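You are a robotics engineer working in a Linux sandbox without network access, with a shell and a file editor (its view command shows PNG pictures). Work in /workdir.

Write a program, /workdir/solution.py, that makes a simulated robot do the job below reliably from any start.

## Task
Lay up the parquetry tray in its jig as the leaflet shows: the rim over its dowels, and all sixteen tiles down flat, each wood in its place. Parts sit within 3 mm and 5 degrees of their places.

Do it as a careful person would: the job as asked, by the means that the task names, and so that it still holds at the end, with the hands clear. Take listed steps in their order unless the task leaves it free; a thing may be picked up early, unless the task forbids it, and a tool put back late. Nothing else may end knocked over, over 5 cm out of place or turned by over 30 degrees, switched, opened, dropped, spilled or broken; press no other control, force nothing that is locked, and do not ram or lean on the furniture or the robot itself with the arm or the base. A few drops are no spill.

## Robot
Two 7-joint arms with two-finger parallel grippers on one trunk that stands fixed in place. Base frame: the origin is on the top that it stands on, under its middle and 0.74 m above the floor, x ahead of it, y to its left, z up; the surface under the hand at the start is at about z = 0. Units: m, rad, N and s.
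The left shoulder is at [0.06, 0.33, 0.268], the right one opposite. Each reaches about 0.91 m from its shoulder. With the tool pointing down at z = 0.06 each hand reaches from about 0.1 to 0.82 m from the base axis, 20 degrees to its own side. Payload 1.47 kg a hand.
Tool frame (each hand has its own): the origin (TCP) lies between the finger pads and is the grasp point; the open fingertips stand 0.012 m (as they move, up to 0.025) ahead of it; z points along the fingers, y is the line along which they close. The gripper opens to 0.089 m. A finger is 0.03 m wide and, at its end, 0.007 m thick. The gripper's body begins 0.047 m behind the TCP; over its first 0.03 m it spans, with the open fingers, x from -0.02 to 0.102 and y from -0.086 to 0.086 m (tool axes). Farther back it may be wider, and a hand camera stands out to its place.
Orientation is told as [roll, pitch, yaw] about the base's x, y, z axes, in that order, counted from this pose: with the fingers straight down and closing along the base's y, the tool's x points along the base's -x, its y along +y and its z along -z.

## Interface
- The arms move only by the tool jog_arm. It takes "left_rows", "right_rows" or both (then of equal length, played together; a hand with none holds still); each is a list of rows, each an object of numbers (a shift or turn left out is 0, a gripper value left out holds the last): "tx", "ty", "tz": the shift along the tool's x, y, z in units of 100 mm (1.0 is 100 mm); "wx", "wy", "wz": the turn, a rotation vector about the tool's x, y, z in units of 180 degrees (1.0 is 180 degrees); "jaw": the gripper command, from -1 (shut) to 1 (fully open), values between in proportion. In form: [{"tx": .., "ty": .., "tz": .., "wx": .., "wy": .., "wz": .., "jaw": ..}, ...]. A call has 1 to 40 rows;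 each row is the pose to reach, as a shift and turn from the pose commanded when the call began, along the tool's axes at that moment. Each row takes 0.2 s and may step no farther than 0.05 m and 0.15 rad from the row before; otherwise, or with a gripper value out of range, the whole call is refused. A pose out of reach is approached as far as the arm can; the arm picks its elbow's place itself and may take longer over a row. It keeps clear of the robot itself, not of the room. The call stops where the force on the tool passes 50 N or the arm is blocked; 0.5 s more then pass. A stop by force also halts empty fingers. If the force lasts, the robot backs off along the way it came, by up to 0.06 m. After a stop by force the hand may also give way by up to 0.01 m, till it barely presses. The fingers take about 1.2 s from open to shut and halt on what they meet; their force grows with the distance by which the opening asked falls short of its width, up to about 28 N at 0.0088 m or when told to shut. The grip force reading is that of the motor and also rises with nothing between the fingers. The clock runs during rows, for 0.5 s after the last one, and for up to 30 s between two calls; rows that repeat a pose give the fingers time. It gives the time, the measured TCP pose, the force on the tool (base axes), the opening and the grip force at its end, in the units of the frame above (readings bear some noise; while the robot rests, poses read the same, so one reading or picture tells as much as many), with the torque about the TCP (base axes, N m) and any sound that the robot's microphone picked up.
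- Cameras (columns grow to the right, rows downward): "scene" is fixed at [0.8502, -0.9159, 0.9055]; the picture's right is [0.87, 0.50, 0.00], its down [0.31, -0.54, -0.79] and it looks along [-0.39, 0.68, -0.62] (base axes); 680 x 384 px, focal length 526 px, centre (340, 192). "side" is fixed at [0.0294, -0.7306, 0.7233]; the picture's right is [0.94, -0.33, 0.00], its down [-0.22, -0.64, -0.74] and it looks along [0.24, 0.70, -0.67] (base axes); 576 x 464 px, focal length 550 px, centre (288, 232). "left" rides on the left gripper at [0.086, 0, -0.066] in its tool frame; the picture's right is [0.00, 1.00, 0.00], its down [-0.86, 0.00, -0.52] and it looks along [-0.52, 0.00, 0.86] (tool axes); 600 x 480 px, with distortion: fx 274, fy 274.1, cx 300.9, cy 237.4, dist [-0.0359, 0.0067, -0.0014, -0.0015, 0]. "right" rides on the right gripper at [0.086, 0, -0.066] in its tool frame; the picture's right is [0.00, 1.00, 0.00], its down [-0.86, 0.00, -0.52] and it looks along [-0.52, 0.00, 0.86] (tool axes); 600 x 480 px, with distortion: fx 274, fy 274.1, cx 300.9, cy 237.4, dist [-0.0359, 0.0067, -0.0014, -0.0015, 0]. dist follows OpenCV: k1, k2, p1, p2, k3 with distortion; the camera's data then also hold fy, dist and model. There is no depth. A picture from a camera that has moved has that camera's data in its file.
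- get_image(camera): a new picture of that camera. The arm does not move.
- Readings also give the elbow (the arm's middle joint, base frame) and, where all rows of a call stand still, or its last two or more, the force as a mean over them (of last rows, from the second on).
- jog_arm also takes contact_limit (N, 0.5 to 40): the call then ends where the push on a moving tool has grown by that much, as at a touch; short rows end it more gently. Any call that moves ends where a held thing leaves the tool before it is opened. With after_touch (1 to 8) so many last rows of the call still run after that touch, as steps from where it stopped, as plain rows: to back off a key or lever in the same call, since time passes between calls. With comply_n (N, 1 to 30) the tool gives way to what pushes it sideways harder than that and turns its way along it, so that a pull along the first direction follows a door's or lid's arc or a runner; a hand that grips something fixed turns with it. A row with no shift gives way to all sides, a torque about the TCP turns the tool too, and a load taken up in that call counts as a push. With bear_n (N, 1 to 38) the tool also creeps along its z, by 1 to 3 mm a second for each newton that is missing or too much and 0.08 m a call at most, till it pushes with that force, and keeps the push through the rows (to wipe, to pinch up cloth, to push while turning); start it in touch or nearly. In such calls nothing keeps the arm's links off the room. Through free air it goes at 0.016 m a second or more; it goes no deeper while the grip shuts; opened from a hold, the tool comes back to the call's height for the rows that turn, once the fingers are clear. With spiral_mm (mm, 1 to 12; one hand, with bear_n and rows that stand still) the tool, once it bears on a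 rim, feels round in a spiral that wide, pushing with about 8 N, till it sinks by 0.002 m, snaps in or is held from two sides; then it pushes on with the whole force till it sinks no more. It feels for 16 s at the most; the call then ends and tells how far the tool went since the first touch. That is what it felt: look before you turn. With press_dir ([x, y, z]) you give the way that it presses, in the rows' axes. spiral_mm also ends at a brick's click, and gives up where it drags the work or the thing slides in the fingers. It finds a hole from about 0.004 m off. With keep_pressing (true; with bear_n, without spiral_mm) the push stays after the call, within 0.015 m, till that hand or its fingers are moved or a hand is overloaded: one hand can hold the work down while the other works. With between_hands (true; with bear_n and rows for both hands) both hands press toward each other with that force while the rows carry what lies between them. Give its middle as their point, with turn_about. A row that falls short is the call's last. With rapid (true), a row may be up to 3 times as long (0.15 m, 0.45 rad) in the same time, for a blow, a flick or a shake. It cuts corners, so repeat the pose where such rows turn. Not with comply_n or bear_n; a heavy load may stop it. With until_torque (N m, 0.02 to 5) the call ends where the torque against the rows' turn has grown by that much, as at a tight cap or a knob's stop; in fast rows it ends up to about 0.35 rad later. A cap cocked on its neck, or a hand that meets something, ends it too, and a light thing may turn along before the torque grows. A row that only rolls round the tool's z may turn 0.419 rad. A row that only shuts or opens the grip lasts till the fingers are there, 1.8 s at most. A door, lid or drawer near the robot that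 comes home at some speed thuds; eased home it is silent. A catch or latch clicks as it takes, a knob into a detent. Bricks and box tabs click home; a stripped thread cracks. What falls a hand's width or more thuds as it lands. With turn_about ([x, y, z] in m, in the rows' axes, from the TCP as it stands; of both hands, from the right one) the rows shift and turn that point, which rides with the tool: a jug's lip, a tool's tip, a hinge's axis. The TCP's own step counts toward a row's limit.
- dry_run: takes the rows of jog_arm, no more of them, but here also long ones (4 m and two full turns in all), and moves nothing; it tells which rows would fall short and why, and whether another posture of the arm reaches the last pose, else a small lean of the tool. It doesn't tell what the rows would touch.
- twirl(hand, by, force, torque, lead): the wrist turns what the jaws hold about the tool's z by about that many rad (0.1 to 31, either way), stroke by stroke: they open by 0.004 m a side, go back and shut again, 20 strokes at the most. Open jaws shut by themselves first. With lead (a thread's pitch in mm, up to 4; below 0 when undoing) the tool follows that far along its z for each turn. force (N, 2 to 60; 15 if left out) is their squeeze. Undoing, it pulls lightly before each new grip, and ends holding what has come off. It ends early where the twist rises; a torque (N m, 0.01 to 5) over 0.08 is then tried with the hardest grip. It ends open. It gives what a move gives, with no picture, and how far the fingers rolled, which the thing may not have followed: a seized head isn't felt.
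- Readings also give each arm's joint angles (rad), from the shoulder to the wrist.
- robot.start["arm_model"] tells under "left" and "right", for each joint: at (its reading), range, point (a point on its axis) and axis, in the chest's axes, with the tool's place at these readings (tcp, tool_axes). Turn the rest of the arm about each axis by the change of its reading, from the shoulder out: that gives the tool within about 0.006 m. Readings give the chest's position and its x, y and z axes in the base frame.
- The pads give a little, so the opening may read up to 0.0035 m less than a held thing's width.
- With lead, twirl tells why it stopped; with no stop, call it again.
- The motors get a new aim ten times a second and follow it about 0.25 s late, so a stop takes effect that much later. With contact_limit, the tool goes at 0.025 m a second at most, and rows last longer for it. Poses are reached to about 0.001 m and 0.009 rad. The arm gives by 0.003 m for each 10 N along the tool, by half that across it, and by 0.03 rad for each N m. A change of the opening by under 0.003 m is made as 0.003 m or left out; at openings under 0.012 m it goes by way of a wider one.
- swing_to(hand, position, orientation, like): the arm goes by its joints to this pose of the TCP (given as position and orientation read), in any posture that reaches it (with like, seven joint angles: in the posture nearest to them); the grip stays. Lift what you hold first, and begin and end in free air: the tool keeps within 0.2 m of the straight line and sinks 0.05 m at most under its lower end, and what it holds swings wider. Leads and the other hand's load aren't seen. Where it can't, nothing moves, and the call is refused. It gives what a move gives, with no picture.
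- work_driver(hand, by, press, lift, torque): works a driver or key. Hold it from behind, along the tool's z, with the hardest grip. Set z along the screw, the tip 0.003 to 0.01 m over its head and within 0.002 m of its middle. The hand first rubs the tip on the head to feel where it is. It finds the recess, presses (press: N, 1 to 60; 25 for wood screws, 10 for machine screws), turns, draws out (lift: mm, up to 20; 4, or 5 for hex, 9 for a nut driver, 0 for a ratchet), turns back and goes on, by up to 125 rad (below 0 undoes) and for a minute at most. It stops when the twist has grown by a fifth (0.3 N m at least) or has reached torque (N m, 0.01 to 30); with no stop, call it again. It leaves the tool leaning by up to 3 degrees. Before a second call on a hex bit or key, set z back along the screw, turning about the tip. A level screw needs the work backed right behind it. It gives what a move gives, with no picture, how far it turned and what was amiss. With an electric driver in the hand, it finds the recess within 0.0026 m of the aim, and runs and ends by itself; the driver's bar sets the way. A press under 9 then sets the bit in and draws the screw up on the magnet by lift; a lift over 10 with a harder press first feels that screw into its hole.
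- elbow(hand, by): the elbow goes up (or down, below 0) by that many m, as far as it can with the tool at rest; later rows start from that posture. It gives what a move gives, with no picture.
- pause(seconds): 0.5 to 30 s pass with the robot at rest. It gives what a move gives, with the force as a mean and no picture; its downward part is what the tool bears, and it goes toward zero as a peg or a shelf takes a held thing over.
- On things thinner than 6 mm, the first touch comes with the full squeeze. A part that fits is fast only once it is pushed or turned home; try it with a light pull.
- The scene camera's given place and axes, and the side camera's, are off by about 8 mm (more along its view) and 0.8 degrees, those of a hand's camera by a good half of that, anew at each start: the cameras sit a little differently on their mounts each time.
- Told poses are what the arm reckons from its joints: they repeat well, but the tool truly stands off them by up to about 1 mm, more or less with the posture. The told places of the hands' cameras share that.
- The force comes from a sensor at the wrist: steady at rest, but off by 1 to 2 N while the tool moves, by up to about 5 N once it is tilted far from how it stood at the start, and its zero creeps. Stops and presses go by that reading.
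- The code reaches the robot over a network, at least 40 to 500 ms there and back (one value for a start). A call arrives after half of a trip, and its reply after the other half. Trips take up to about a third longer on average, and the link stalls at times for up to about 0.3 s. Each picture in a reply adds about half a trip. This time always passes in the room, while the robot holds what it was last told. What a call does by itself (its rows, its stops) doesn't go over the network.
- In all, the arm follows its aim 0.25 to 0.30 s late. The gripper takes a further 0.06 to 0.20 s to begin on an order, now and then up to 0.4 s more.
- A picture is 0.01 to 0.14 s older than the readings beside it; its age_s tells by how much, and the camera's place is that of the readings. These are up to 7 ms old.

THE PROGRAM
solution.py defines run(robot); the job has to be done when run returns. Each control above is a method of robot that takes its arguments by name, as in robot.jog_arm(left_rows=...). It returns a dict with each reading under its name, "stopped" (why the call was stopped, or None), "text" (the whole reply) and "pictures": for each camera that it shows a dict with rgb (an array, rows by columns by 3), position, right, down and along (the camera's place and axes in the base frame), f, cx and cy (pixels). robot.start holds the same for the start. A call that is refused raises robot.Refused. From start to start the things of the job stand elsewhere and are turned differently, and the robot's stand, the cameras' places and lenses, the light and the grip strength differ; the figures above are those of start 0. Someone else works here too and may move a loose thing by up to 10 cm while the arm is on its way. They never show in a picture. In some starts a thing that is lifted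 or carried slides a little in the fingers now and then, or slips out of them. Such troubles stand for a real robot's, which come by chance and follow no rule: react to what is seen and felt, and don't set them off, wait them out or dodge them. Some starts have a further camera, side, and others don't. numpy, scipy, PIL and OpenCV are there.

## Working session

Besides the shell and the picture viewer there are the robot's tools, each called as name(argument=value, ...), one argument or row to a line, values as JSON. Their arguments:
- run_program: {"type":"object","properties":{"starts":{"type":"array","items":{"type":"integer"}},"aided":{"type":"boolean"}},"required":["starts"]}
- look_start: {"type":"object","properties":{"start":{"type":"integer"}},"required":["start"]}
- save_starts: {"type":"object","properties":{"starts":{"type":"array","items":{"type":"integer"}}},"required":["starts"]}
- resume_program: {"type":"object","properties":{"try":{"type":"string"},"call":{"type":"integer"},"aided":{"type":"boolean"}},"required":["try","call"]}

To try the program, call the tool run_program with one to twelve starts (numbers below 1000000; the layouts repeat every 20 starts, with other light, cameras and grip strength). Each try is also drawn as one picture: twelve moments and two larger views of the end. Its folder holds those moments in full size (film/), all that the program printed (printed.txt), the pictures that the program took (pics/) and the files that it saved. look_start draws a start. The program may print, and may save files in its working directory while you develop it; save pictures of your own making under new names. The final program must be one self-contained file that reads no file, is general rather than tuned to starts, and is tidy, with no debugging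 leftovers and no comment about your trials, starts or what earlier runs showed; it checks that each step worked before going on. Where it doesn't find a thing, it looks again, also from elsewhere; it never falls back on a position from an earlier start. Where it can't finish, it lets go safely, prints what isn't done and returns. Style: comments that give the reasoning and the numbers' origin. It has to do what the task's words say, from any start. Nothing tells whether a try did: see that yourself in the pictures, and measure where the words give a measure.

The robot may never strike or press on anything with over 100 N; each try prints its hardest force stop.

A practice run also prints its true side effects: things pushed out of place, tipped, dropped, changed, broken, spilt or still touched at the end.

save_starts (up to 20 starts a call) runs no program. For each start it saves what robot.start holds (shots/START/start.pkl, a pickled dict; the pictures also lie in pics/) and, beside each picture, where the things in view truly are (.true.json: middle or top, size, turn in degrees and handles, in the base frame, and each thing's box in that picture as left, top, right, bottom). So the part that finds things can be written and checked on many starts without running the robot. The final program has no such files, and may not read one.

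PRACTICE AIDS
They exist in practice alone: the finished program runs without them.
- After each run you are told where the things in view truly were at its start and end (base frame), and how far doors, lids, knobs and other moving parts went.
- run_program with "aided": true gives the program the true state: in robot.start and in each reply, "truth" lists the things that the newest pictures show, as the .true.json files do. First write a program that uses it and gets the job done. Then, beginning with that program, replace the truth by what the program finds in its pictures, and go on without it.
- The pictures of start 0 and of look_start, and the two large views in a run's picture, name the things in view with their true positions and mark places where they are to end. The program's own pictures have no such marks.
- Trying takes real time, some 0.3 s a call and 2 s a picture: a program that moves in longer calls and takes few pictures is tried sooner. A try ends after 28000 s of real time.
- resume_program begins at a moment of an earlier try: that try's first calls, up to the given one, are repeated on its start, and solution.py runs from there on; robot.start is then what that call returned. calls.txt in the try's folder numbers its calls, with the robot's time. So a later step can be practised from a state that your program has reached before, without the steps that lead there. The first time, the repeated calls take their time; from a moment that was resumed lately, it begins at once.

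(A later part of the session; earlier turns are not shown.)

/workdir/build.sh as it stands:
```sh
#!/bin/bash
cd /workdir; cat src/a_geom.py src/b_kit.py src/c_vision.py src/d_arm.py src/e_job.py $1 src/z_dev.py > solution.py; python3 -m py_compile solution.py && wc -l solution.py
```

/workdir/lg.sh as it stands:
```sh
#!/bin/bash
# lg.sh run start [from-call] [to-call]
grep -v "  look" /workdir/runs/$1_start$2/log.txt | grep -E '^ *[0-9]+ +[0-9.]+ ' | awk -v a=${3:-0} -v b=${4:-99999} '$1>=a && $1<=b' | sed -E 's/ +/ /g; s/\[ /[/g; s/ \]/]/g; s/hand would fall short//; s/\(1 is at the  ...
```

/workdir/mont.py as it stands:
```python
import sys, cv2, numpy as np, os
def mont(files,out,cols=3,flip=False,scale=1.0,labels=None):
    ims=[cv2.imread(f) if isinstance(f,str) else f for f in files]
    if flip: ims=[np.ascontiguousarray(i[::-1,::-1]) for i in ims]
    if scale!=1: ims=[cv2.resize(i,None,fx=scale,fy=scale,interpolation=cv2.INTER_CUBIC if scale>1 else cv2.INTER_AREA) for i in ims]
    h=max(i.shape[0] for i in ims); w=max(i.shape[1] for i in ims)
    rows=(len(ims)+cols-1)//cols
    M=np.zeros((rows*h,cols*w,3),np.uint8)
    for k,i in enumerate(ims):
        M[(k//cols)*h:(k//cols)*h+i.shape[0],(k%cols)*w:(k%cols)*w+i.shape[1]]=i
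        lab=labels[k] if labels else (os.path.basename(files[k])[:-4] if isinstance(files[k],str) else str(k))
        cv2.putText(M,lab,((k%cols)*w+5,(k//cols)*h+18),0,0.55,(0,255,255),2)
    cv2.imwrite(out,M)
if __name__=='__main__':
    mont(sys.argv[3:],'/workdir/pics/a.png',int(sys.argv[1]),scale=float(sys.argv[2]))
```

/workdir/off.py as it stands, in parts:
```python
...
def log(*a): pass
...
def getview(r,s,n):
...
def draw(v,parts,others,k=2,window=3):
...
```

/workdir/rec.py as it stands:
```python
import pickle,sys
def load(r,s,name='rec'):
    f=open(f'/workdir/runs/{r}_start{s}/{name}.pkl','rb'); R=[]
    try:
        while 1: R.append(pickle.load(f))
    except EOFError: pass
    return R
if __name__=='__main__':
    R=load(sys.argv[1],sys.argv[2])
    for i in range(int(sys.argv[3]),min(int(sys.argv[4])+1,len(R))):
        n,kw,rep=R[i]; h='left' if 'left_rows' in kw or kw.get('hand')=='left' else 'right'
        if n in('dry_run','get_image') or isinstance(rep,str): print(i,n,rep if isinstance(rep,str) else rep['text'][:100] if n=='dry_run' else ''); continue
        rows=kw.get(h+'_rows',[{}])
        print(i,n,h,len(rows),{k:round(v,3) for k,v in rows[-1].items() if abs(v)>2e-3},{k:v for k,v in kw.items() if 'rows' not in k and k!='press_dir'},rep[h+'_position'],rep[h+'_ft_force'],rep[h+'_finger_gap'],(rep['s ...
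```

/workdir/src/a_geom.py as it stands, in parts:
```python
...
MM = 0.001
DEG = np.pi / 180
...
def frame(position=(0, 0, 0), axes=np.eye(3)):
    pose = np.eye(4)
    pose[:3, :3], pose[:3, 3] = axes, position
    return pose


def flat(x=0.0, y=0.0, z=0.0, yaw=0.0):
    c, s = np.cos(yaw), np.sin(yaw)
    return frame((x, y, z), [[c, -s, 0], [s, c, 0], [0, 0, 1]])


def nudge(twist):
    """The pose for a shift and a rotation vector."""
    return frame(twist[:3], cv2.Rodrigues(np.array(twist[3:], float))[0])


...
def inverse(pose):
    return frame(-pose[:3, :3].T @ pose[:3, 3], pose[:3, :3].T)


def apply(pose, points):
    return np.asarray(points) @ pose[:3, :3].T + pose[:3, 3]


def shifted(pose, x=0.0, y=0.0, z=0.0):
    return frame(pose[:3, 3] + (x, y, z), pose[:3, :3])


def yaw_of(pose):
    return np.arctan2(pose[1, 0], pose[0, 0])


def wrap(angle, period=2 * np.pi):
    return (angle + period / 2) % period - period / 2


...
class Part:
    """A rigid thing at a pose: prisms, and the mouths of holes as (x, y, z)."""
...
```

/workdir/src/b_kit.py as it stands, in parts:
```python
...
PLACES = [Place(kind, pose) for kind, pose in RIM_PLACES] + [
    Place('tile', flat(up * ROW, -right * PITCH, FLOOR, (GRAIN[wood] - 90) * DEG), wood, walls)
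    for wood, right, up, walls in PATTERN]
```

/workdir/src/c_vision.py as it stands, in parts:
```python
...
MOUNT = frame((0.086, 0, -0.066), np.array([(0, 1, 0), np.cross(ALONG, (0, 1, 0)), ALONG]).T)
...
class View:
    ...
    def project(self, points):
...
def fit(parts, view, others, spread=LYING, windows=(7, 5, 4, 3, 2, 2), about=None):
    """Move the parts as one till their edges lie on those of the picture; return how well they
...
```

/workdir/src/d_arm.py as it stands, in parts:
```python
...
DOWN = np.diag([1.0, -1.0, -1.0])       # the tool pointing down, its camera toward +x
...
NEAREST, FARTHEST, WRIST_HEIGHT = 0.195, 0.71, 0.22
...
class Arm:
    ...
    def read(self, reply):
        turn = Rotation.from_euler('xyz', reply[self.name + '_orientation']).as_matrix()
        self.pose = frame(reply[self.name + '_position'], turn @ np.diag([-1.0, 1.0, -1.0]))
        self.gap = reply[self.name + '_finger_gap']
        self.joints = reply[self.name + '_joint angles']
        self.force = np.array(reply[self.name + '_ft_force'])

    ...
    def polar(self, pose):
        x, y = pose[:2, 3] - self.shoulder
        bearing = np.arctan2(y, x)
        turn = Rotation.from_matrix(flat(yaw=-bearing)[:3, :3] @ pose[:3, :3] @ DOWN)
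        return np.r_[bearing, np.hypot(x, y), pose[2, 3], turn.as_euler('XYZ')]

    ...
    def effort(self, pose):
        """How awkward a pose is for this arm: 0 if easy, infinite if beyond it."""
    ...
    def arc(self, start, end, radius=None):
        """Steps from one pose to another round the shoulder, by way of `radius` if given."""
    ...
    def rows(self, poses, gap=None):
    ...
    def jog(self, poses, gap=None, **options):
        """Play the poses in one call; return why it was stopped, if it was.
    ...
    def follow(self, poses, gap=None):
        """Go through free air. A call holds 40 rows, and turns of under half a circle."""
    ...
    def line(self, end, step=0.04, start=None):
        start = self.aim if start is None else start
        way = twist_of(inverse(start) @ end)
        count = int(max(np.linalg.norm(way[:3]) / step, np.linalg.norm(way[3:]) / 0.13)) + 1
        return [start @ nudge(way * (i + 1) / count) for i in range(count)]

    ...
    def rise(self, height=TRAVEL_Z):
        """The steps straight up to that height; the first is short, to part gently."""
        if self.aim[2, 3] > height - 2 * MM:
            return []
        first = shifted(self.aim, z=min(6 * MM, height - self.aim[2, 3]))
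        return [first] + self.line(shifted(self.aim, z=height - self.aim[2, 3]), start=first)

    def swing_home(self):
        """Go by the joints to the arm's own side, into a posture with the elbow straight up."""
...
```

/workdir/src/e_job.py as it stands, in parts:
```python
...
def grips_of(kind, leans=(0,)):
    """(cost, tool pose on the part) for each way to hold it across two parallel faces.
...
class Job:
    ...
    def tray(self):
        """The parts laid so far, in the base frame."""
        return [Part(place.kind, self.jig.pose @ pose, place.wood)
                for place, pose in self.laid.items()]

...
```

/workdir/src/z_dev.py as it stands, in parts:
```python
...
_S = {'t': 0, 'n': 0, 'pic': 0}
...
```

```bash
cd /workdir && for s in 9 8; do X='^$' ./lg.sh 014 $s 90 | grep -E 'in hand|truth' | paste - - - | grep -v 'truth \[\]' | sed -E 's/ [0-9.]+ in hand//g; s/\t[0-9]+//g; s/[0-9.]+ truth//; s/array//' | cut -c1-170; done
```

```text
 100 0.72 [-0.68 -0.25 0.03 0.07 0.17 -0.42]	 100 0.95 [-0.6 -0.19 -1.31 -4.65 29.61 4.23]	 100  (([-0.09, -0.38, -0.58]), 0)
 121 0.80 [-1.04 0.09 0.01 0.01 0.13 3.27]	 121 0.87 [-1.41 0.17 0.07 2.54 19.04 -0.66]	 121  (([-0.23, 0.06, -0.34]), 0)
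 136 0.89 [-1.38 0.13 -0.02 -0.06 0.04 -1.13]	 136 0.87 [-1.32 0.1 -0.23 -2.24 4.8 -0.76]	 136  (([0.25, -0.91, -0.43]), 0)
 152 0.72 [0.77 -0.01 -0.03 0.03 -0.25 -6.71]	 152 0.98 [-1.04 0.28 -0.64 4.09 31.55 -1.35]	 152  (([0.29, 0.46, 0.64]), 0)
 177 0.72 [0.76 -0.2 0.03 0.1 0.3 -6.62]	 177 0.95 [0.81 -0.08 -1.75 -6.53 41.71 1.62]	 177  (([0.9 , -0.07, 0.32]), 0)
 209 0.75 [0.34 -0.05 0.03 0.02 0.06 0.6]	 209 0.88 [-0.72 -0.11 1.44 5.03 -15.38 -4.]	 209  (([-0.32, -0.65, 0.49]), 0)
 225 0.62 [0.37 -0.02 0.05 0.09 0.21 -4.69]	 225 0.93 [-0.46 -0.29 2.96 14.66 -45.56 -3.68]	 225  (([-0.1 , 0.21, 1.1]), 0)
 242 0.73 [0.41 -0.23 0.05 0.05 0.09 1.83]	 242 0.82 [-0.44 0.09 1.86 -3.86 -21.72 1.76]	 242  (([-0. , 0.85, 0.88]), 0)
 297 0.91 [-0.23 0.14 0.01 -0. -0.03 -0.84]	 297 0.91 [-0.08 0.13 0.14 1.17 -8.55 -2.26]	 297  (([-0.15, 0.4 , -0.03]), 0)
 320 0.71 [-0.11 -0.21 0.06 0. 0.03 1.14]	 320 0.95 [0.3 -0.22 0.47 -3.75 -21.96 3.84]	 320  (([-0.1 , 0.31, 0.49]), 0)
 378 0.91 [-0.95 0.55 0. -0.04 0.28 2.68]	 378 0.91 [-0.44 0.38 -0.93 -0.48 13.27 -2.01]	 378  (([-2.32, 0.15, 0.32]), 0)
 390 0.95 [-0.69 0.22 0.01 -0.03 0.09 -0.05]	 390 0.90 [-0.79 0.21 -0.12 0.39 7.55 -2.71]	 390  (([0.25, 0.3 , 0.09]), 0)
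 407 0.96 [0.13 0.18 0.05 -0.07 0.5 -0.51]	 407 0.91 [0.08 0.17 -0.09 1.45 11.91 -2.36]	 407  (([-3.15, -0.31, 1.76]), 0)
 422 0.98 [0.05 0.15 0.01 -0.11 -0.04 2.24]	 422 0.98 [0.06 0.13 0.67 -8.31 -17.47 4.69]	 422  (([0.02, 0.54, -0.11]), 0)
 103 0.57 [1.61 0.17 0.03 -0.12 -0.05 6.56]	 103 0.93 [2.05 0.42 1.9 -5.52 -73.72 -0.06]	 103  (([0.88, -0.07, 1.74]), 3)
 124 0.66 [1.2 0.16 -0.01 -0.08 -0.04 1.1]	 124 0.95 [-1.52 0.41 1.06 1.77 107.47 -5.9]	 124  (([0.71, 0.48, 3.34]), 4)
 139 0.73 [-0.83 0.27 0.04 -0.07 0.15 3.87]	 139 0.73 [-1.57 0.09 1.18 -6.5 -5.16 -0.64]	 139  (([-1. , -0.03, 0.05]), 0)
 154 0.78 [0.2 0.34 0.03 -0.13 -0.01 2.69]	 154 0.91 [-0.86 0.15 0.86 -7.03 -0.08 2.2]	 154  (([-0.3 , 0.42, 0.47]), 0)
 177 0.72 [-0.32 0.38 0.01 -0.16 0.06 -1.27]	 177 0.85 [-0.35 0.17 -0.73 -11.53 18.63 0.71]	 177  (([-0.5 , -0.92, 0.12]), 0)
 208 0.72 [-0.87 0.25 0.03 -0.11 0.14 1.9]	 208 0.90 [-1.16 0.27 0.69 -7.75 -4.2 1.58]	 208  (([-0.17, 0.29, 0.49]), 0)
 226 0.64 [2.34 -0.68 0.06 0.15 0.25 0.4]	 226 0.80 [-0.78 0.22 4.44 -9.89 -30.19 0.75]	 226  (([0.14, 0.1 , 2.89]), 0)
 241 0.82 [-1.13 -0.1 0.02 -0.02 -0.02 0.54]	 241 0.89 [-1.08 -0. 0.55 -4.3 -16.59 2.02]	 241  (([-0.42, -0.34, 0.08]), 0)
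 304 0.98 [-0.26 -0.27 0.04 0.03 0.23 0.33]	 304 0.95 [-0.62 -0.27 0.1 -1.8 9.28 0.54]	 304  (([-0.15, -0.21, 0.62]), 0)
 327 0.78 [-0.21 0.38 0. -0.08 0.08 1.8]	 327 0.90 [-0.03 0.27 0.68 -7.25 -16.29 2.33]	 327  (([0.05, 0.48, -0.38]), 0)
 370 0.48 [2.31 -0.06 0.01 -0.05 0.04 1.12]	 370 0.47 [2.47 0.04 -0.43 -2.14 -44.04 2.3]	 370  (([0.98, -0.32, 6.17]), 7)
 372 0.67 [3.26 -0.35 0.03 -0.02 0.05 -1.22]	 372 0.66 [1.73 0.04 2.24 -3.09 24.26 1.23]	 372  (([0.08, 0.21, 6.41]), 7)
 384 0.79 [-0.05 0.41 -0.01 0.07 0.09 3.57]	 384 0.91 [0.33 0.15 -1.09 -0.82 16.69 1.22]	 384  (([-3.11, -0.68, 1.58]), 0)
 399 0.76 [-0.79 -0.08 0.04 0.09 0.18 -2.68]	 399 0.95 [-1.13 -0.01 1.67 10.47 -32.88 -6.07]	 399  (([-0.53, 0.01, 0.2]), 0)
 418 0.91 [-0.95 0.5 0.02 -0.09 0.31 2.39]	 418 0.84 [-0.98 0.46 -0.11 -1.13 9.77 0.43]	 418  (([-4.02, 0.4 , 2.38]), 0)
```

```bash
cd /workdir && cat > t4.py <<'E'
from off import *
import re
ims=[]
def pics(r,s):
    L=open(f'runs/{r}_start{s}/log.txt').read().split('\n'); out={}
    for i,l in enumerate(L):
        if 'in hand' in l and 'PIC' in L[i-1]: out[int(l.split()[0])]=int(L[i-1].split()[-1])
    return out
if __name__=='__main__':
  P=pics('014','9')
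  for c in (100,152,177,225,320,422):
    j,v=getview('014','9',P[c]); best=None
    for cost,g in grips_of('tile'):
        if cost: continue
        t=Part('tile',v.tool@inverse(g)); q=fit([t],v,(),(2*MM,.3*MM,.1*MM,1e-3,1e-3,5e-3),(8,6,4,3,2,2),v.tool)
        if best is None or q>best[0]: best=q,t
    im=draw(v,[best[1]],(),4); px=(v.project(best[1].pose[:3,3])*4).astype(int)
    ims.append(im[px[1]-440:px[1]+160,px[0]-250:px[0]+250]); print(c,best[0],px/4)
  mont(ims,'pics/a.png',3,scale=0.9)
E
python3 t4.py
```

```text
100 0.45 [303.  295.5]
152 0.375 [304.25 292.25]
177 0.55 [292.25 286.  ]
225 0.6153846153846154 [291.75 284.25]
320 0.47619047619047616 [291.   277.75]
422 0.975609756097561 [292.25 285.  ]
```

View /workdir/runs/014_start9/film.png

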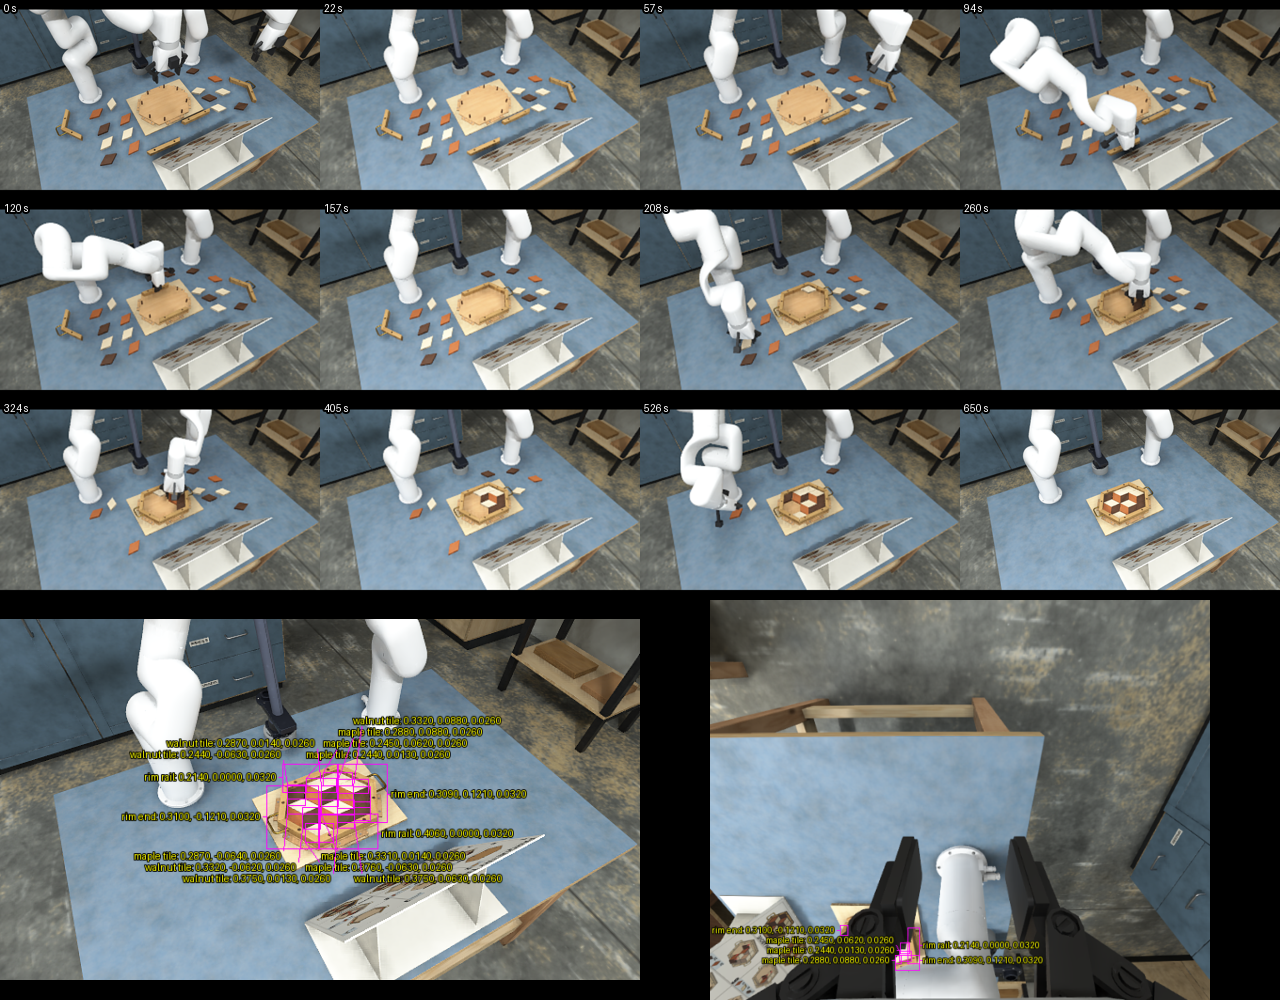

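```bash
cd /workdir && sed -i '/if cost: continue/d' t4.py && python3 t4.py
```

```text
100 0.725 [302.75 310.5 ]
152 0.725 [303.5 308.5]
177 0.717948717948718 [291.75 301.5 ]
225 0.6153846153846154 [291.75 284.25]
320 0.7111111111111111 [291.   265.75]
422 0.975609756097561 [292.25 285.  ]
```

View /workdir/pics/a.png

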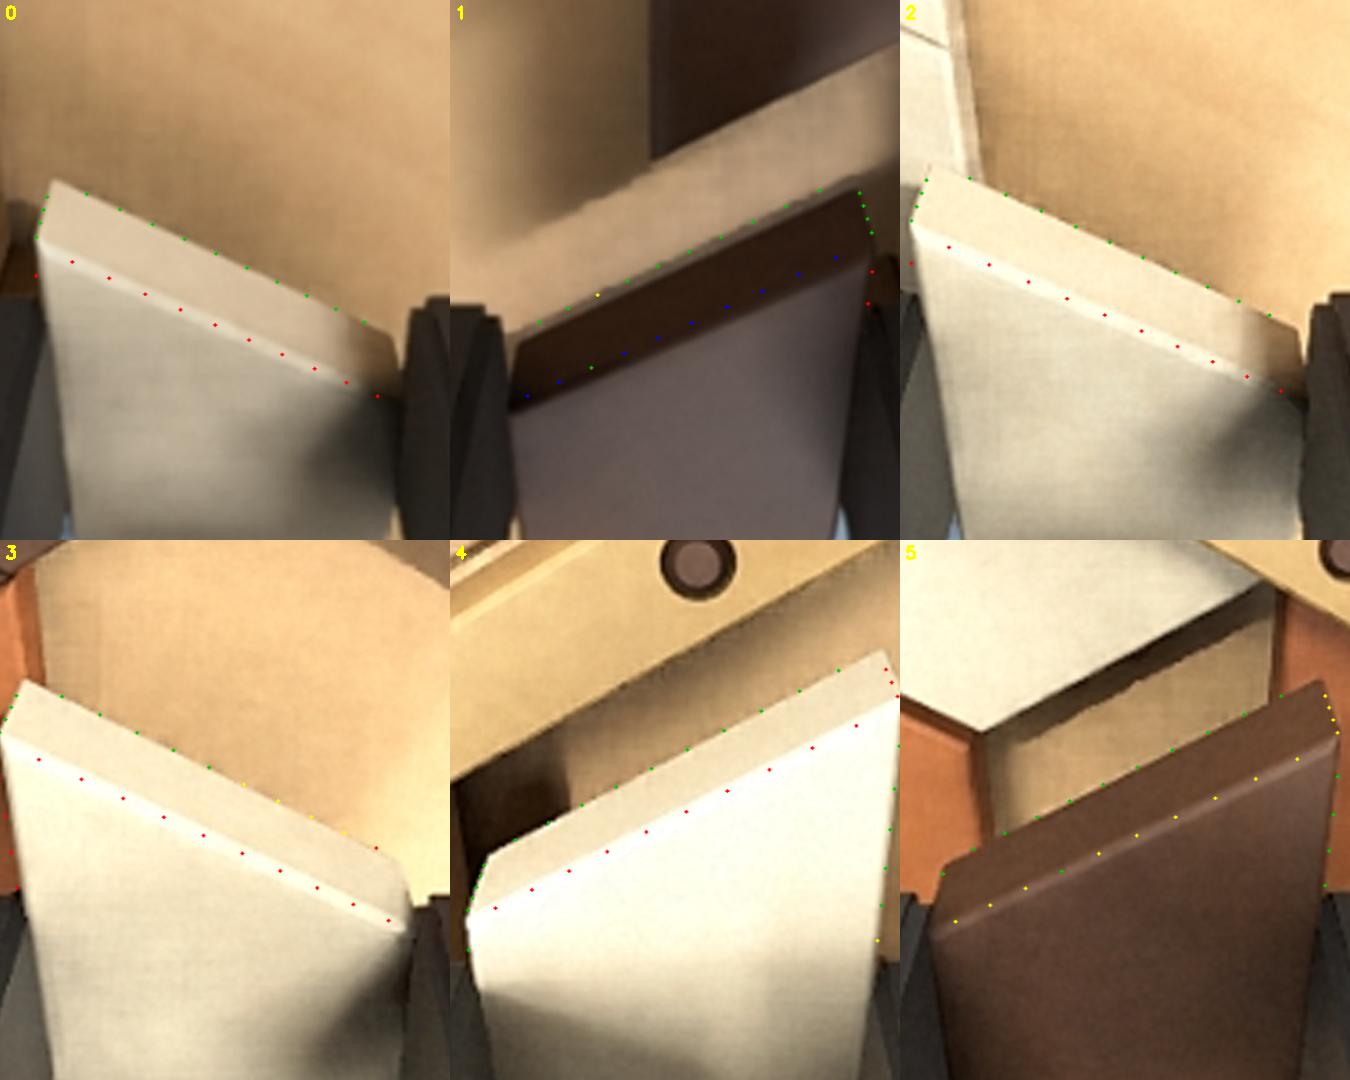

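```bash
cd /workdir && python3 rec.py 014 5 186 191 j | cut -c1-330; echo; python3 rec.py 014 1 322 328 j | cut -c1-330; echo; python3 rec.py 014 3 372 375 j | cut -c1-330; echo;  python3 rec.py 014 14 15 18 j | cut -c1-330; cat rec.py
```

```text
186 jog_arm left 10 {'tx': 2.279, 'ty': -2.585, 'wz': 0.116, 'jaw': 0.286} {} [0.2735, 0.2279, 0.0946] [-0.2, -0.2, 0.6] 0.0569  [-1.843, 0.998, 2.14, 2.946, -0.911, 1.108, 1.279]
187 get_image 
188 jog_arm left 2 {'tx': 0.003, 'tz': 0.452} {} [0.2733, 0.228, 0.0495] [-0.2, -0.2, 0.4] 0.0569  [-1.548, 1.616, 1.707, 2.923, -1.443, 1.649, 1.536]
189 jog_arm left 1 {'tz': 0.18} {'contact_limit': 4.0} [0.2733, 0.2281, 0.0468] [-0.2, -0.4, 0.5] 0.0569  [-1.552, 1.614, 1.693, 2.927, -1.459, 1.642, 1.534]
190 jog_arm left 1 {'jaw': 0.599} {} [0.2733, 0.2282, 0.0468] [0.0, -0.3, 0.2] 0.0707  [-1.552, 1.614, 1.693, 2.927, -1.459, 1.642, 1.534]
191 jog_arm left 3 {'tz': -0.482} {} [0.273, 0.228, 0.0954] [-0.2, 0.0, 0.0] 0.0707  [-1.508, 1.632, 1.92, 2.887, -1.246, 1.716, 1.552]

322 jog_arm left 1 {'tz': 0.095} {'contact_limit': 6} [0.2623, -0.0609, 0.0591] [-0.2, 0.2, -0.1] 0.0429  [0.094, 0.354, 0.988, 2.335, -0.49, 0.66, -0.124]
323 jog_arm left 1 {'jaw': 0.061} {} [0.2624, -0.0608, 0.059] [0.2, 0.2, 0.0] 0.0469  [0.096, 0.356, 0.988, 2.332, -0.49, 0.665, -0.124]
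324 dry_run every row is in reach
325 jog_arm left 2 {'tz': -0.145} {} [0.2622, -0.061, 0.0733] [0.2, 0.1, -0.2] 0.0469  [0.052, 0.316, 1.038, 2.33, -0.431, 0.691, -0.164]
326 jog_arm left 2 {'tx': 0.256, 'ty': -0.315, 'jaw': -1.0} {} [0.2934, -0.0865, 0.0728] [-0.1, 0.2, -0.1] 0.0  [0.147, 0.433, 0.939, 2.182, -0.513, 0.759, -0.148]
327 jog_arm left 1 {'tz': 0.129} {} [0.2938, -0.0867, 0.0606] [0.0, 0.1, -0.1] 0.0  [0.175, 0.463, 0.906, 2.182, -0.546, 0.738, -0.127]
328 jog_arm left 1 {'tz': 0.09} {'contact_limit': 4.0} [0.2939, -0.0868, 0.0512] [0.2, 0.2, -0.3] 0.0  [0.192, 0.482, 0.881, 2.183, -0.571, 0.719, -0.11]

372 get_image 
373 dry_run every row is in reach
374 jog_arm right 14 {'tx': -1.447, 'ty': 0.491, 'wx': 0.146, 'wy': -0.156, 'wz': 0.464, 'jaw': 0.286} {} [0.1925, -0.3264, 0.0949] [1.0, -0.9, -0.1] 0.0576 stopped in row 14 (right hand): the arm was blocked (arm near the robo [-0.55, -0.679, 0.183, 3.014, 0.358, 1.281, 0.115]
375 jog_arm right 1 {'jaw': 0.614} {} [0.1924, -0.3263, 0.0948] [0.6, -1.1, 0.3] 0.0717  [-0.55, -0.679, 0.183, 3.014, 0.358, 1.281, 0.115]

15 jog_arm right 8 {'tx': -1.199, 'ty': -2.456, 'tz': -0.442, 'wx': 0.105, 'wz': -0.287, 'jaw': 1.0} {} [0.2716, -0.1175, 0.3703] [-0.2, -0.6, -0.6] 0.0888  [-0.211, -1.121, 0.482, 2.395, 0.654, 1.518, -0.648]
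16 get_image 
17 jog_arm right 12 {'tx': 1.588, 'ty': -3.058, 'tz': 2.706, 'wx': -0.068, 'wy': -0.097, 'wz': 0.388} {} [0.2393, 0.2448, 0.1822] [0.0, 0.0, 0.1] 0.0888  [-1.002, -1.031, 1.712, 1.478, 1.033, 1.485, 1.087]
18 jog_arm right 1 {'tx': -0.204, 'ty': -0.183, 'tz': 0.127, 'wx': -0.006, 'wz': 0.025} {} [0.2393, 0.2441, 0.1825] [-0.1, -0.1, -0.2] 0.0888  [-0.998, -1.03, 1.709, 1.484, 1.033, 1.482, 1.084]
import pickle,sys
def load(r,s,name='rec'):
    f=open(f'/workdir/runs/{r}_start{s}/{name}.pkl','rb'); R=[]
    try:
        while 1: R.append(pickle.load(f))
    except EOFError: pass
    return R
if __name__=='__main__':
    R=load(sys.argv[1],sys.argv[2])
    for i in range(int(sys.argv[3]),min(int(sys.argv[4])+1,len(R))):
        n,kw,rep=R[i]; h='left' if 'left_rows' in kw or kw.get('hand')=='left' else 'right'
        if n in('dry_run','get_image') or isinstance(rep,str): print(i,n,rep if isinstance(rep,str) else rep['text'][:100] if n=='dry_run' else ''); continue
        rows=kw.get(h+'_rows',[{}])
        print(i,n,h,len(rows),{k:round(v,3) for k,v in rows[-1].items() if abs(v)>2e-3},{k:v for k,v in kw.items() if 'rows' not in k and k!='press_dir'},rep[h+'_position'],rep[h+'_ft_force'],rep[h+'_finger_gap'],(rep['stopped'] or '')[:70], rep[h+'_joint angles'] if len(sys.argv)>5 else '')
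```

```bash
cd /workdir && cat > t5.py <<'E'
from off import *
def seen(r,s):
    L=open(f'runs/{r}_start{s}/log.txt').read().split('\n'); out=[]
    for i,l in enumerate(L):
        if 'tile seen' in l: out.append(int(L[i-1].split()[-1]))
    return out
if __name__=='__main__':
  ims=[]
  for s,k in (('9',13),('8',13),('3',13),('9',15)):
    j,v=getview('014',s,seen('014',s)[k]); pl=PLACES[4+k]
    t=Part('tile',j.jig.pose@pl.pose); q=fit([t],v,j.tray(),windows=(6,4,3,2,2))
    im=draw(v,[t],j.tray(),3); px=(v.project(t.pose[:3,3])*3).astype(int)
    ims.append(im[px[1]-270:px[1]+200,px[0]-280:px[0]+280]); print(q,(inverse(j.jig.pose)@t.pose-pl.pose)[:2,3]/MM)
  mont(ims,'pics/a.png',2,scale=0.9)
E
python3 t5.py
```

```text
1.0 [ 2.89 -0.9 ]
1.0 [ 3.   -0.43]
1.0 [ 2.86 -0.32]
1.0 [-1.64  0.94]
```

View /workdir/pics/a.png

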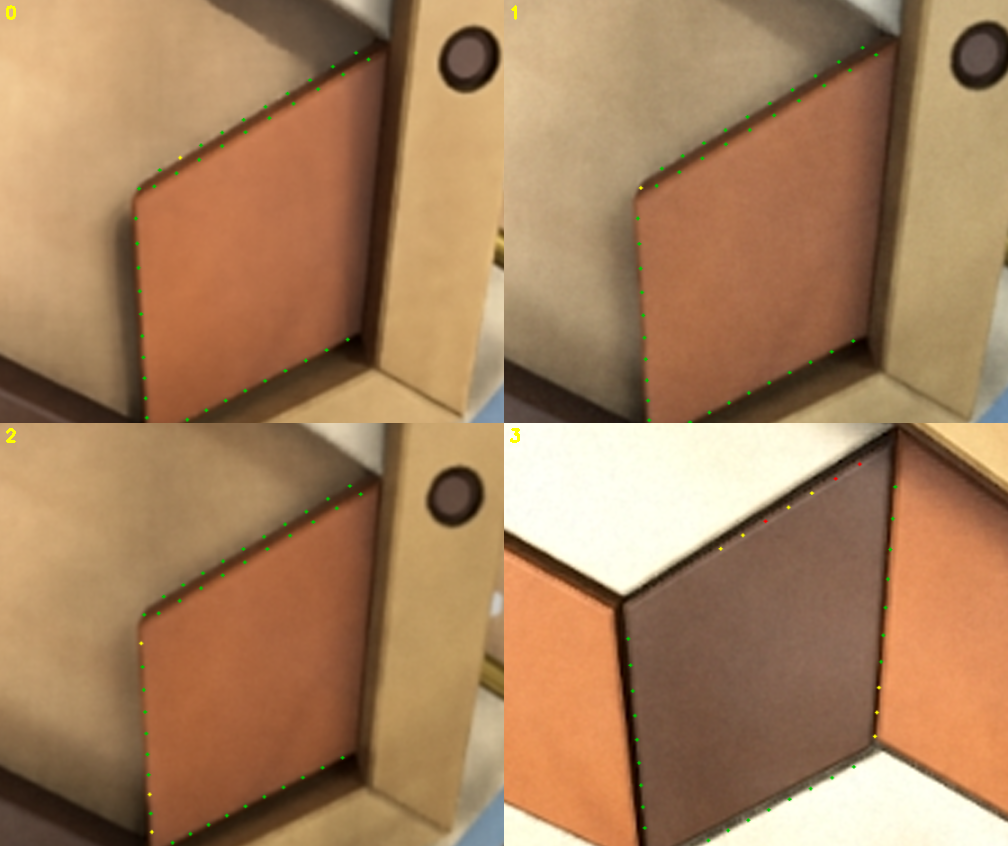

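```bash
cd /workdir && python3 - <<'E'
from rec import load
R=load('014','5'); print(R[189][2]['text'][:700]); R=load('014','1')
for i in (329,330): print(R[i][0],len(R[i][1].get('left_rows',[])),R[i][2]['text'][:600])
print(R[0][2]['arm_model']['left']['range'])
R=load('014','14'); print(R[17][2]['text'][:500])
E
cat kin.py | head -60
```

```text
time_s: 298.4
left_position: [0.2733, 0.2281, 0.0468]
left_orientation: [-0.002, -0.002, -2.982]
left_ft_force: [-0.2, -0.4, 0.5]
left_ft_torque: [0.04, -0.03, 0.01]
left_finger_gap: 0.0569
left_gripper_force: 0.1
left_joint angles: [-1.552, 1.614, 1.693, 2.927, -1.459, 1.642, 1.534]
left_elbow: [0.1179, 0.6221, 0.2611]
left hand out of reach, approached as far as the arm can: row 1 (row 1: the arm would meet the robot's body; short by 0.015 m and 0.0 rad)
right_position: [0.0587, -0.6694, 0.3409]
right_orientation: [0.0, 0.002, 1.569]
right_ft_force: [-0.2, 0.1, -0.3]
right_ft_torque: [0.0, -0.03, 0.0]
right_finger_gap: 0.0317
right_gripper_force: 0.1
right_joint angles: [-1.681, -0.475, 0.
jog_arm 10 time_s: 469.8
left_position: [0.2714, -0.0732, 0.0526]
left_orientation: [-0.003, 0.005, 1.571]
left_ft_force: [3.6, -1.1, 0.8]
left_ft_torque: [-0.04, -0.01, -0.01]
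left_finger_gap: 0.0
left_gripper_force: 20.9
left_joint angles: [0.161, 0.414, 0.923, 2.278, -0.541, 0.674, -0.094]
left_elbow: [0.1979, 0.265, 0.5239]
right_position: [0.0605, -0.6701, 0.3402]
right_orientation: [-0.002, 0.001, 1.569]
right_ft_force: [1.6, -1.5, -0.8]
right_ft_torque: [0.21, 0.22, 0.01]
right_finger_gap: 0.0469
right_gripper_force: 0.1
right_joint angles: [-1.517, -0.471, -0.042, 2.166, -0.017, 1.443, 0.021]
rig
jog_arm 1 time_s: 471.0
left_position: [0.2706, -0.0726, 0.0517]
left_orientation: [0.0, 0.0, 1.573]
left_ft_force: [2.7, -0.7, -0.2]
left_mean force: [3.47, -0.87, 0.14]
left_ft_torque: [-0.04, -0.05, -0.03]
left_finger_gap: 0.0141
left_gripper_force: 0.0
left_joint angles: [0.162, 0.415, 0.923, 2.276, -0.539, 0.679, -0.093]
left_elbow: [0.199, 0.265, 0.523]
right_position: [0.0604, -0.6701, 0.3402]
right_orientation: [-0.002, 0.001, 1.569]
right_ft_force: [1.6, -1.5, -0.8]
right_mean force: [1.61, -1.53, -0.84]
right_ft_torque: [0.21, 0.23, 0.0]
right_finger_gap: 0.0469
right_gripper_force: 0.0
right_
[[-3.05433, 3.05433], [-2.02458, 2.05949], [-3.05433, 3.05433], [-0.05236, 3.15905], [-3.05433, 3.05433], [-1.65806, 3.10669], [-3.05433, 3.05433]]
time_s: 30.8
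left_position: [0.0603, 0.6704, 0.3392]
left_orientation: [-0.004, -0.002, -1.569]
left_ft_force: [0.1, -0.1, -0.1]
left_ft_torque: [0.01, 0.0, 0.0]
left_finger_gap: 0.0888
left_gripper_force: 0.0
left_joint angles: [-1.489, -0.468, -0.061, 2.166, -0.031, 1.443, 0.033]
left_elbow: [0.0501, 0.2451, 0.5529]
right_position: [0.2393, 0.2448, 0.1822]
right_orientation: [-0.019, -0.005, 2.775]
right_ft_force: [0.0, 0.0, 0.1]
right_ft_torque: [0.0, -0.01, 0.0]
right_finger_gap: 0.0888
righ
import numpy as np, pickle
from scipy.spatial.transform import Rotation as Rot
R0=np.diag([-1.,1,-1])
def rot(rpy): return Rot.from_euler('xyz',rpy).as_matrix()@R0
def expm(w):
    t=np.linalg.norm(w)
    if t<1e-12: return np.eye(3)
    k=w/t; K=np.array([[0,-k[2],k[1]],[k[2],0,-k[0]],[-k[1],k[0],0]])
    return np.eye(3)+np.sin(t)*K+(1-np.cos(t))*K@K
class Kin:
    def __init__(s,start,h):
        m=start['arm_model'][h]; c=np.array(start['chest position'])
        s.at=np.array(m['at']); s.P=np.array(m['point'])+c; s.A=np.array(m['axis']); s.A/=np.linalg.norm(s.A,axis=1)[:,None]
        s.tcp=np.array(m['tcp'])+c; s.R=np.array(m['tool_axes']).T; s.lim=np.array(m['range'])
    def fk(s,q):
        R=np.eye(3); t=np.zeros(3); P=[];A=[]
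        for i in range(7):
            P.append(R@s.P[i]+t); A.append(R@s.A[i])
            Ri=expm(s.A[i]*(q[i]-s.at[i])); t=t+R@(s.P[i]-Ri@s.P[i]); R=R@Ri
        return R@s.tcp+t,R@s.R,np.array(P),np.array(A)
    def ik(s,q,p,R,it=20,W=np.ones(7)):
        q=q.copy()
        for _ in range(it):
            p0,R0_,P,A=s.fk(q)
            e=np.r_[p-p0,Rot.from_matrix(R@R0_.T).as_rotvec()]
            if np.abs(e).max()<1e-5: break
            J=np.vstack([np.cross(A,p0-P).T,A.T])*W
            q+=W*(J.T@np.linalg.solve(J@J.T+1e-6*np.eye(6),e))
        return q
if __name__=='__main__':
    import re
    np.set_printoptions(precision=3,suppress=True,linewidth=200)
    st=pickle.load(open('shots/4/start.pkl','rb'))
    for h in('left','right'):
        K=Kin(st,h); p,R,P,A=K.fk(np.zeros(7)); print(h,p,R,P,A,sep='\n')
    K=Kin(st,'right'); q=K.at.copy(); p=np.array(st['right_position']); o=np.zeros(3)
    for l in open('runs/004_start4/printed.txt'):
        if not l.startswith('right go'): continue
        b=re.findall(r'\[(.*?)\]',l); v=[np.array([float(x) for x in re.split('[ ,]+',t.strip())]) for t in b]
        for f in np.linspace(0,1,30)[1:]: q=K.ik(q,p+f*(v[0]-p),rot(o+f*(v[1]-o)))
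        p,o=v[0],v[1]; print(q,v[4]); q=v[4].copy()
```

```bash
cd /workdir && python3 - <<'E'
import json,glob,pickle,numpy as np
from rec import load
for s in range(20):
    st=pickle.load(open(f'shots/{s}/start.pkl','rb')); T={}
    for f in glob.glob(f'shots/{s}/**/*.true.json',recursive=True):
        d=json.load(open(f))
        for t in (d if isinstance(d,list) else d.get('things',d)): T[tuple(t['centre'])]=t
    o=[]
    for h in('left','right'):
        sh=np.add(st['arm_model'][h]['point'][0],st['chest position'])[:2]
        for t in T.values():
            d=np.array(t['centre'][:2])-sh; r=np.hypot(*d)
            if r<0.19 and 'tile' in t['name']:
                b=np.degrees(np.arctan2(d[1],d[0])); mis=min(abs((t['yaw']+k-b+90)%180-90) for k in(30,-30))
                w=np.hypot(r+0.151*np.cos(np.radians(mis)),0.151*np.sin(np.radians(mis)))
                o.append('%s r%.0f m%.0f w%.0f'%(h[0],r*1e3,mis,w*1e3))
    print(s,sh,len(T),' | '.join(o))
R=load('014','1'); print(R[329][1]['left_rows'][-1],R[329][2]['stopped'],R[329][2]['text'][-300:])
R=load('014','14'); print(R[17][2]['text'][-700:-300])
E
```

```text
0 [ 0.06 -0.33] 16 l r118 m33 w259 | l r173 m24 w317
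1 [ 0.0599 -0.33  ] 16 l r127 m59 w242 | l r154 m32 w293 | r r188 m33 w325
2 [ 0.06   -0.3298] 16 l r135 m7 w285 | l r152 m53 w272
3 [ 0.06   -0.3302] 16 l r130 m36 w267 | r r103 m59 w223
4 [ 0.06 -0.33] 16 l r140 m20 w287 | l r106 m11 w256 | r r158 m44 w287
5 [ 0.0601 -0.3299] 16 l r131 m46 w259 | r r119 m14 w268
6 [ 0.0601 -0.33  ] 16 l r129 m48 w256 | r r123 m16 w272
7 [ 0.0599 -0.33  ] 16 l r148 m47 w274 | l r140 m35 w278 | r r132 m35 w270
8 [ 0.0601 -0.33  ] 16 l r139 m40 w273 | r r134 m36 w272
9 [ 0.0601 -0.33  ] 16 l r117 m48 w246 | r r144 m29 w285
10 [ 0.06   -0.3301] 16 l r150 m29 w292
11 [ 0.0599 -0.3301] 16 r r125 m42 w258
12 [ 0.06   -0.3301] 16 l r165 m56 w279 | l r163 m9 w313
13 [ 0.0599 -0.3299] 16 l r138 m55 w256 | l r160 m17 w308 | r r157 m41 w288
14 [ 0.06   -0.3299] 16 l r140 m5 w291
15 [ 0.06   -0.3301] 16 l r144 m35 w282 | l r123 m3 w274 | r r138 m2 w289
16 [ 0.0599 -0.3301] 16 l r173 m10 w322 | l r188 m57 w298 | r r149 m25 w293
17 [ 0.06 -0.33] 16 l r167 m33 w304 | l r143 m19 w290 | r r159 m14 w308
18 [ 0.0599 -0.33  ] 16 l r141 m54 w260 | r r109 m59 w227
19 [ 0.06   -0.3299] 16 l r161 m43 w290 | l r113 m6 w264 | r r162 m55 w277
{'tx': -0.14314954576223657, 'ty': 0.2479422863405989, 'tz': 5.900339244968578e-10, 'wx': 0.0, 'wy': 0.0, 'wz': 0.0} None ht_gripper_force: 0.1
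right_joint angles: [-1.517, -0.471, -0.042, 2.166, -0.017, 1.443, 0.021]
right_elbow: [0.053, -0.244, 0.5531]
left joints allow a turn about the tool's z of: [3.316, -3.491]
chest position: [-0.0001, -0.0, 0.2679]
chest axes: [[1.0, 0.0, 0.0], [0.0, 1.0, 0.0], [0.0, 0.0, 1.0]]
.468, -0.061, 2.166, -0.031, 1.443, 0.033]
left_elbow: [0.0501, 0.2451, 0.5529]
right_position: [0.2393, 0.2448, 0.1822]
right_orientation: [-0.019, -0.005, 2.775]
right_ft_force: [0.0, 0.0, 0.1]
right_ft_torque: [0.0, -0.01, 0.0]
right_finger_gap: 0.0888
right_gripper_force: 0.0
right_joint angles: [-1.002, -1.031, 1.712, 1.478, 1.033, 1.485, 1.087]
right_elbow: [-0.0341, -0.0869, 0.4119]
right h
```

```bash
cd /workdir && cat > src/x_exp.py <<'E'

def _try(arm, pose, tag):
    top = shifted(pose, z=0.12)
    try:
        arm.follow(arm.rise(0.2)); arm.follow(arm.arc(arm.aim, top), 0.055)
        j0 = np.array(arm.joints); p0 = arm.pose; t0 = _S['t']
        rep = arm.robot.elbow(hand=arm.name, by=0.4); arm.read(rep)
        e = (j0[2], arm.joints[2], np.linalg.norm((arm.pose - p0)[:3, 3]) / MM, _S['t'] - t0)
        d = 'short' not in arm.robot.dry_run(**arm.rows([pose]))['text']
        st = arm.jog(arm.line(pose))
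        x, y = pose[:2, 3] - WRIST_HEIGHT * pose[:2, 2] - arm.shoulder
        log(tag, 'w', round(np.hypot(x, y) / MM), 'o', round(np.linalg.norm(pose[:2, 3] - WRIST_HEIGHT * pose[:2, 2] - arm.other_shoulder) / MM), 'elb', np.array(e), 'dry', d, 'ok', arm.arrived, round(np.linalg.norm((arm.pose - pose)[:3, 3]) / MM), np.array(arm.joints))
    except Trouble as t:
        log(tag, 'TROUBLE', str(t)[:90], np.array(arm.joints))
        try:
            arm.jog(arm.line(shifted(arm.aim, x=0.05, z=0.05))); arm.swing_home()
        except Exception as e: log('swing', str(e)[:80])
def _exp(self):
    L, R = self.arms
    for arm in self.arms: arm.follow(arm.rise(0.35))
    for arm in self.arms: arm.swing_home()
    if self.robot.start['truth'] and any(abs(t['centre'][1] - 0.749) < 0.01 or abs(t['centre'][1] - 0.332) < 0.002 for t in self.robot.start['truth']):
        for arm in (L, R):
            if arm is R: L.follow(L.rise(0.3)); L.swing_home()
            for (x, y) in ((0.238, 0.338), (0.195, 0.2625), (0.195, 0.312)):
                for head in ((30, -150, 90, -90) if arm is L else (90, 30, 150)):
                    for lean in (0, 15, 25):
                        best = [flat(x, y, 0.06, head * DEG) @ nudge([0, 0, 0, 0, s * lean * DEG, 0]) @ frame((0, 0, 0.024), DOWN) for s in (1, -1)]
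                        pose = max(best, key=lambda p: np.linalg.norm(p[:2, 3] - 0.22 * p[:2, 2] - L.shoulder))
                        if abs(wrap(yaw_of(pose) - arm.polar(pose)[0])) > 150 * DEG: continue
                        _try(arm, pose, f'{arm.name} {x} {y} h{head} l{lean}')
    else:
        tile = flat(0.163, -0.327, 0.018, -87 * DEG)
        G = [(R.effort(tile @ g), g) for c, g in grips_of('tile', np.array([-35, 35]) * DEG)]
        for e, g in sorted(G, key=lambda x: x[0])[:10]:
            p = tile @ g
            _try(R, p, f'e{e:.1f} yaw{yaw_of(p) / DEG:.0f} camz{apply(p, MOUNT[:3, 3])[2] / MM:.0f} {p[:2, 3] / MM}')
Job.run = _exp
E
./build.sh src/x_exp.py
```

```text
1444 solution.py
```

run_program(
  starts=[3,14],
  aided=true,
)

```text
start 3: the program ran to its end; ended at 105 s after 50 calls; force stops 0; side effects: none; picture: runs/015_start3/film.png
truly, at the start (base frame, m): rim rail middle [0.491, -0.015, 0.013], turned -85.0 degrees; rim end middle [0.31, -0.594, 0.013], turned -99.0 degrees; rim rail middle [0.486, -0.21, 0.013], turned -90.0 degrees; rim end middle [0.347, 0.401, 0.013], turned 109.0 degrees; maple tile middle [0.48, 0.137, 0.007], turned -99.0 degrees; maple tile middle [0.386, -0.342, 0.007], turned -61.0 degrees; maple tile middle [0.386, 0.234, 0.007], turned -120.0 degrees; maple tile middle [0.163, -0.327, 0.007], turned -87.0 degrees; maple tile middle [0.313, 0.127, 0.007], turned -109.0 degrees; maple tile middle [0.385, -0.439, 0.007], turned -62.0 degrees; walnut tile middle [0.121, 0.124, 0.007], turned -94.0 degrees; walnut tile middle [0.508, 0.246, 0.007], turned -117.0 degrees; walnut tile middle [0.16, 0.247, 0.007], turned -106.0 degrees; walnut tile middle [0.312, -0.464, 0.007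], turned -73.0 degrees; walnut tile middle [0.54, -0.41, 0.007], turned -80.0 degrees; walnut tile middle [0.386, 0.142, 0.007], turned -119.0 degrees
truly, at the end (base frame, m): rim rail middle [0.491, -0.015, 0.013], turned -85.0 degrees; rim end middle [0.31, -0.594, 0.013], turned -99.0 degrees; rim rail middle [0.486, -0.21, 0.013], turned -90.0 degrees; rim end middle [0.347, 0.401, 0.013], turned 109.0 degrees; maple tile middle [0.48, 0.137, 0.007], turned -99.0 degrees; maple tile middle [0.386, -0.342, 0.007], turned -61.0 degrees; maple tile middle [0.386, 0.234, 0.007], turned -120.0 degrees; maple tile middle [0.163, -0.327, 0.007], turned -87.0 degrees; maple tile middle [0.313, 0.127, 0.007], turned -109.0 degrees; maple tile middle [0.385, -0.439, 0.007], turned -62.0 degrees; walnut tile middle [0.121, 0.124, 0.007], turned -94.0 degrees; walnut tile middle [0.508, 0.246, 0.007], turned -117.0 degrees; walnut tile middle [0.16, 0.247, 0.007], turned -106.0 degrees; walnut tile middle [0.312, -0.464, 0.007], turned -73.0 degrees; walnut tile middle [0.54, -0.41, 0.007], turned -80.0 degrees; walnut tile middle [0.386, 0.142, 0.007], turned -119.0 degrees

start 14: the program ran to its end; ended at 662 s after 318 calls; force stops 0; side effects: none; picture: runs/015_start14/film.png
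truly, at the start (base frame, m): rim rail middle [0.414, 0.332, 0.013], turned -92.0 degrees; rim end middle [0.341, -0.246, 0.013], turned -122.0 degrees; rim rail middle [0.424, 0.146, 0.013], turned -104.0 degrees; rim end middle [0.21, 0.749, 0.013], turned 101.0 degrees; maple tile middle [0.415, 0.492, 0.007], turned -121.0 degrees; maple tile middle [0.336, 0.008, 0.007], turned -61.0 degrees; maple tile middle [0.336, 0.584, 0.007], turned -120.0 degrees; maple tile middle [0.117, 0.034, 0.007], turned -22.0 degrees; maple tile middle [0.257, 0.484, 0.007], turned -117.0 degrees; maple tile middle [0.336, -0.084, 0.007], turned -57.0 degrees; walnut tile middle [0.102, 0.464, 0.007], turned -132.0 degrees; walnut tile middle [0.434, 0.626, 0.007], turned -88.0 degrees; walnut tile middle [0.143, 0.615, 0.007], turned -109.0 degrees; walnut tile middle [0.257, -0.084, 0.007], turned -62.0 degrees; walnut tile middle [0.415, -0.084, 0.007], turned -62.0 degrees; walnut tile middle [0.336, 0.492, 0.007], turned -119.0 degrees
truly, at the end (base frame, m): rim rail middle [0.414, 0.332, 0.013], turned -92.0 degrees; rim end middle [0.341, -0.246, 0.013], turned -122.0 degrees; rim rail middle [0.424, 0.146, 0.013], turned -104.0 degrees; rim end middle [0.21, 0.749, 0.013], turned 101.0 degrees; maple tile middle [0.415, 0.492, 0.007], turned -121.0 degrees; maple tile middle [0.336, 0.008, 0.007], turned -61.0 degrees; maple tile middle [0.336, 0.584, 0.007], turned -120.0 degrees; maple tile middle [0.117, 0.034, 0.007], turned -22.0 degrees; maple tile middle [0.257, 0.484, 0.007], turned -117.0 degrees; maple tile middle [0.336, -0.084, 0.007], turned -57.0 degrees; walnut tile middle [0.102, 0.464, 0.007], turned -132.0 degrees; walnut tile middle [0.434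, 0.626, 0.007], turned -88.0 degrees; walnut tile middle [0.143, 0.615, 0.007], turned -109.0 degrees; walnut tile middle [0.257, -0.084, 0.007], turned -62.0 degrees; walnut tile middle [0.415, -0.084, 0.007], turned -62.0 degrees; walnut tile middle [0.336, 0.492, 0.007], turned -119.0 degrees
```

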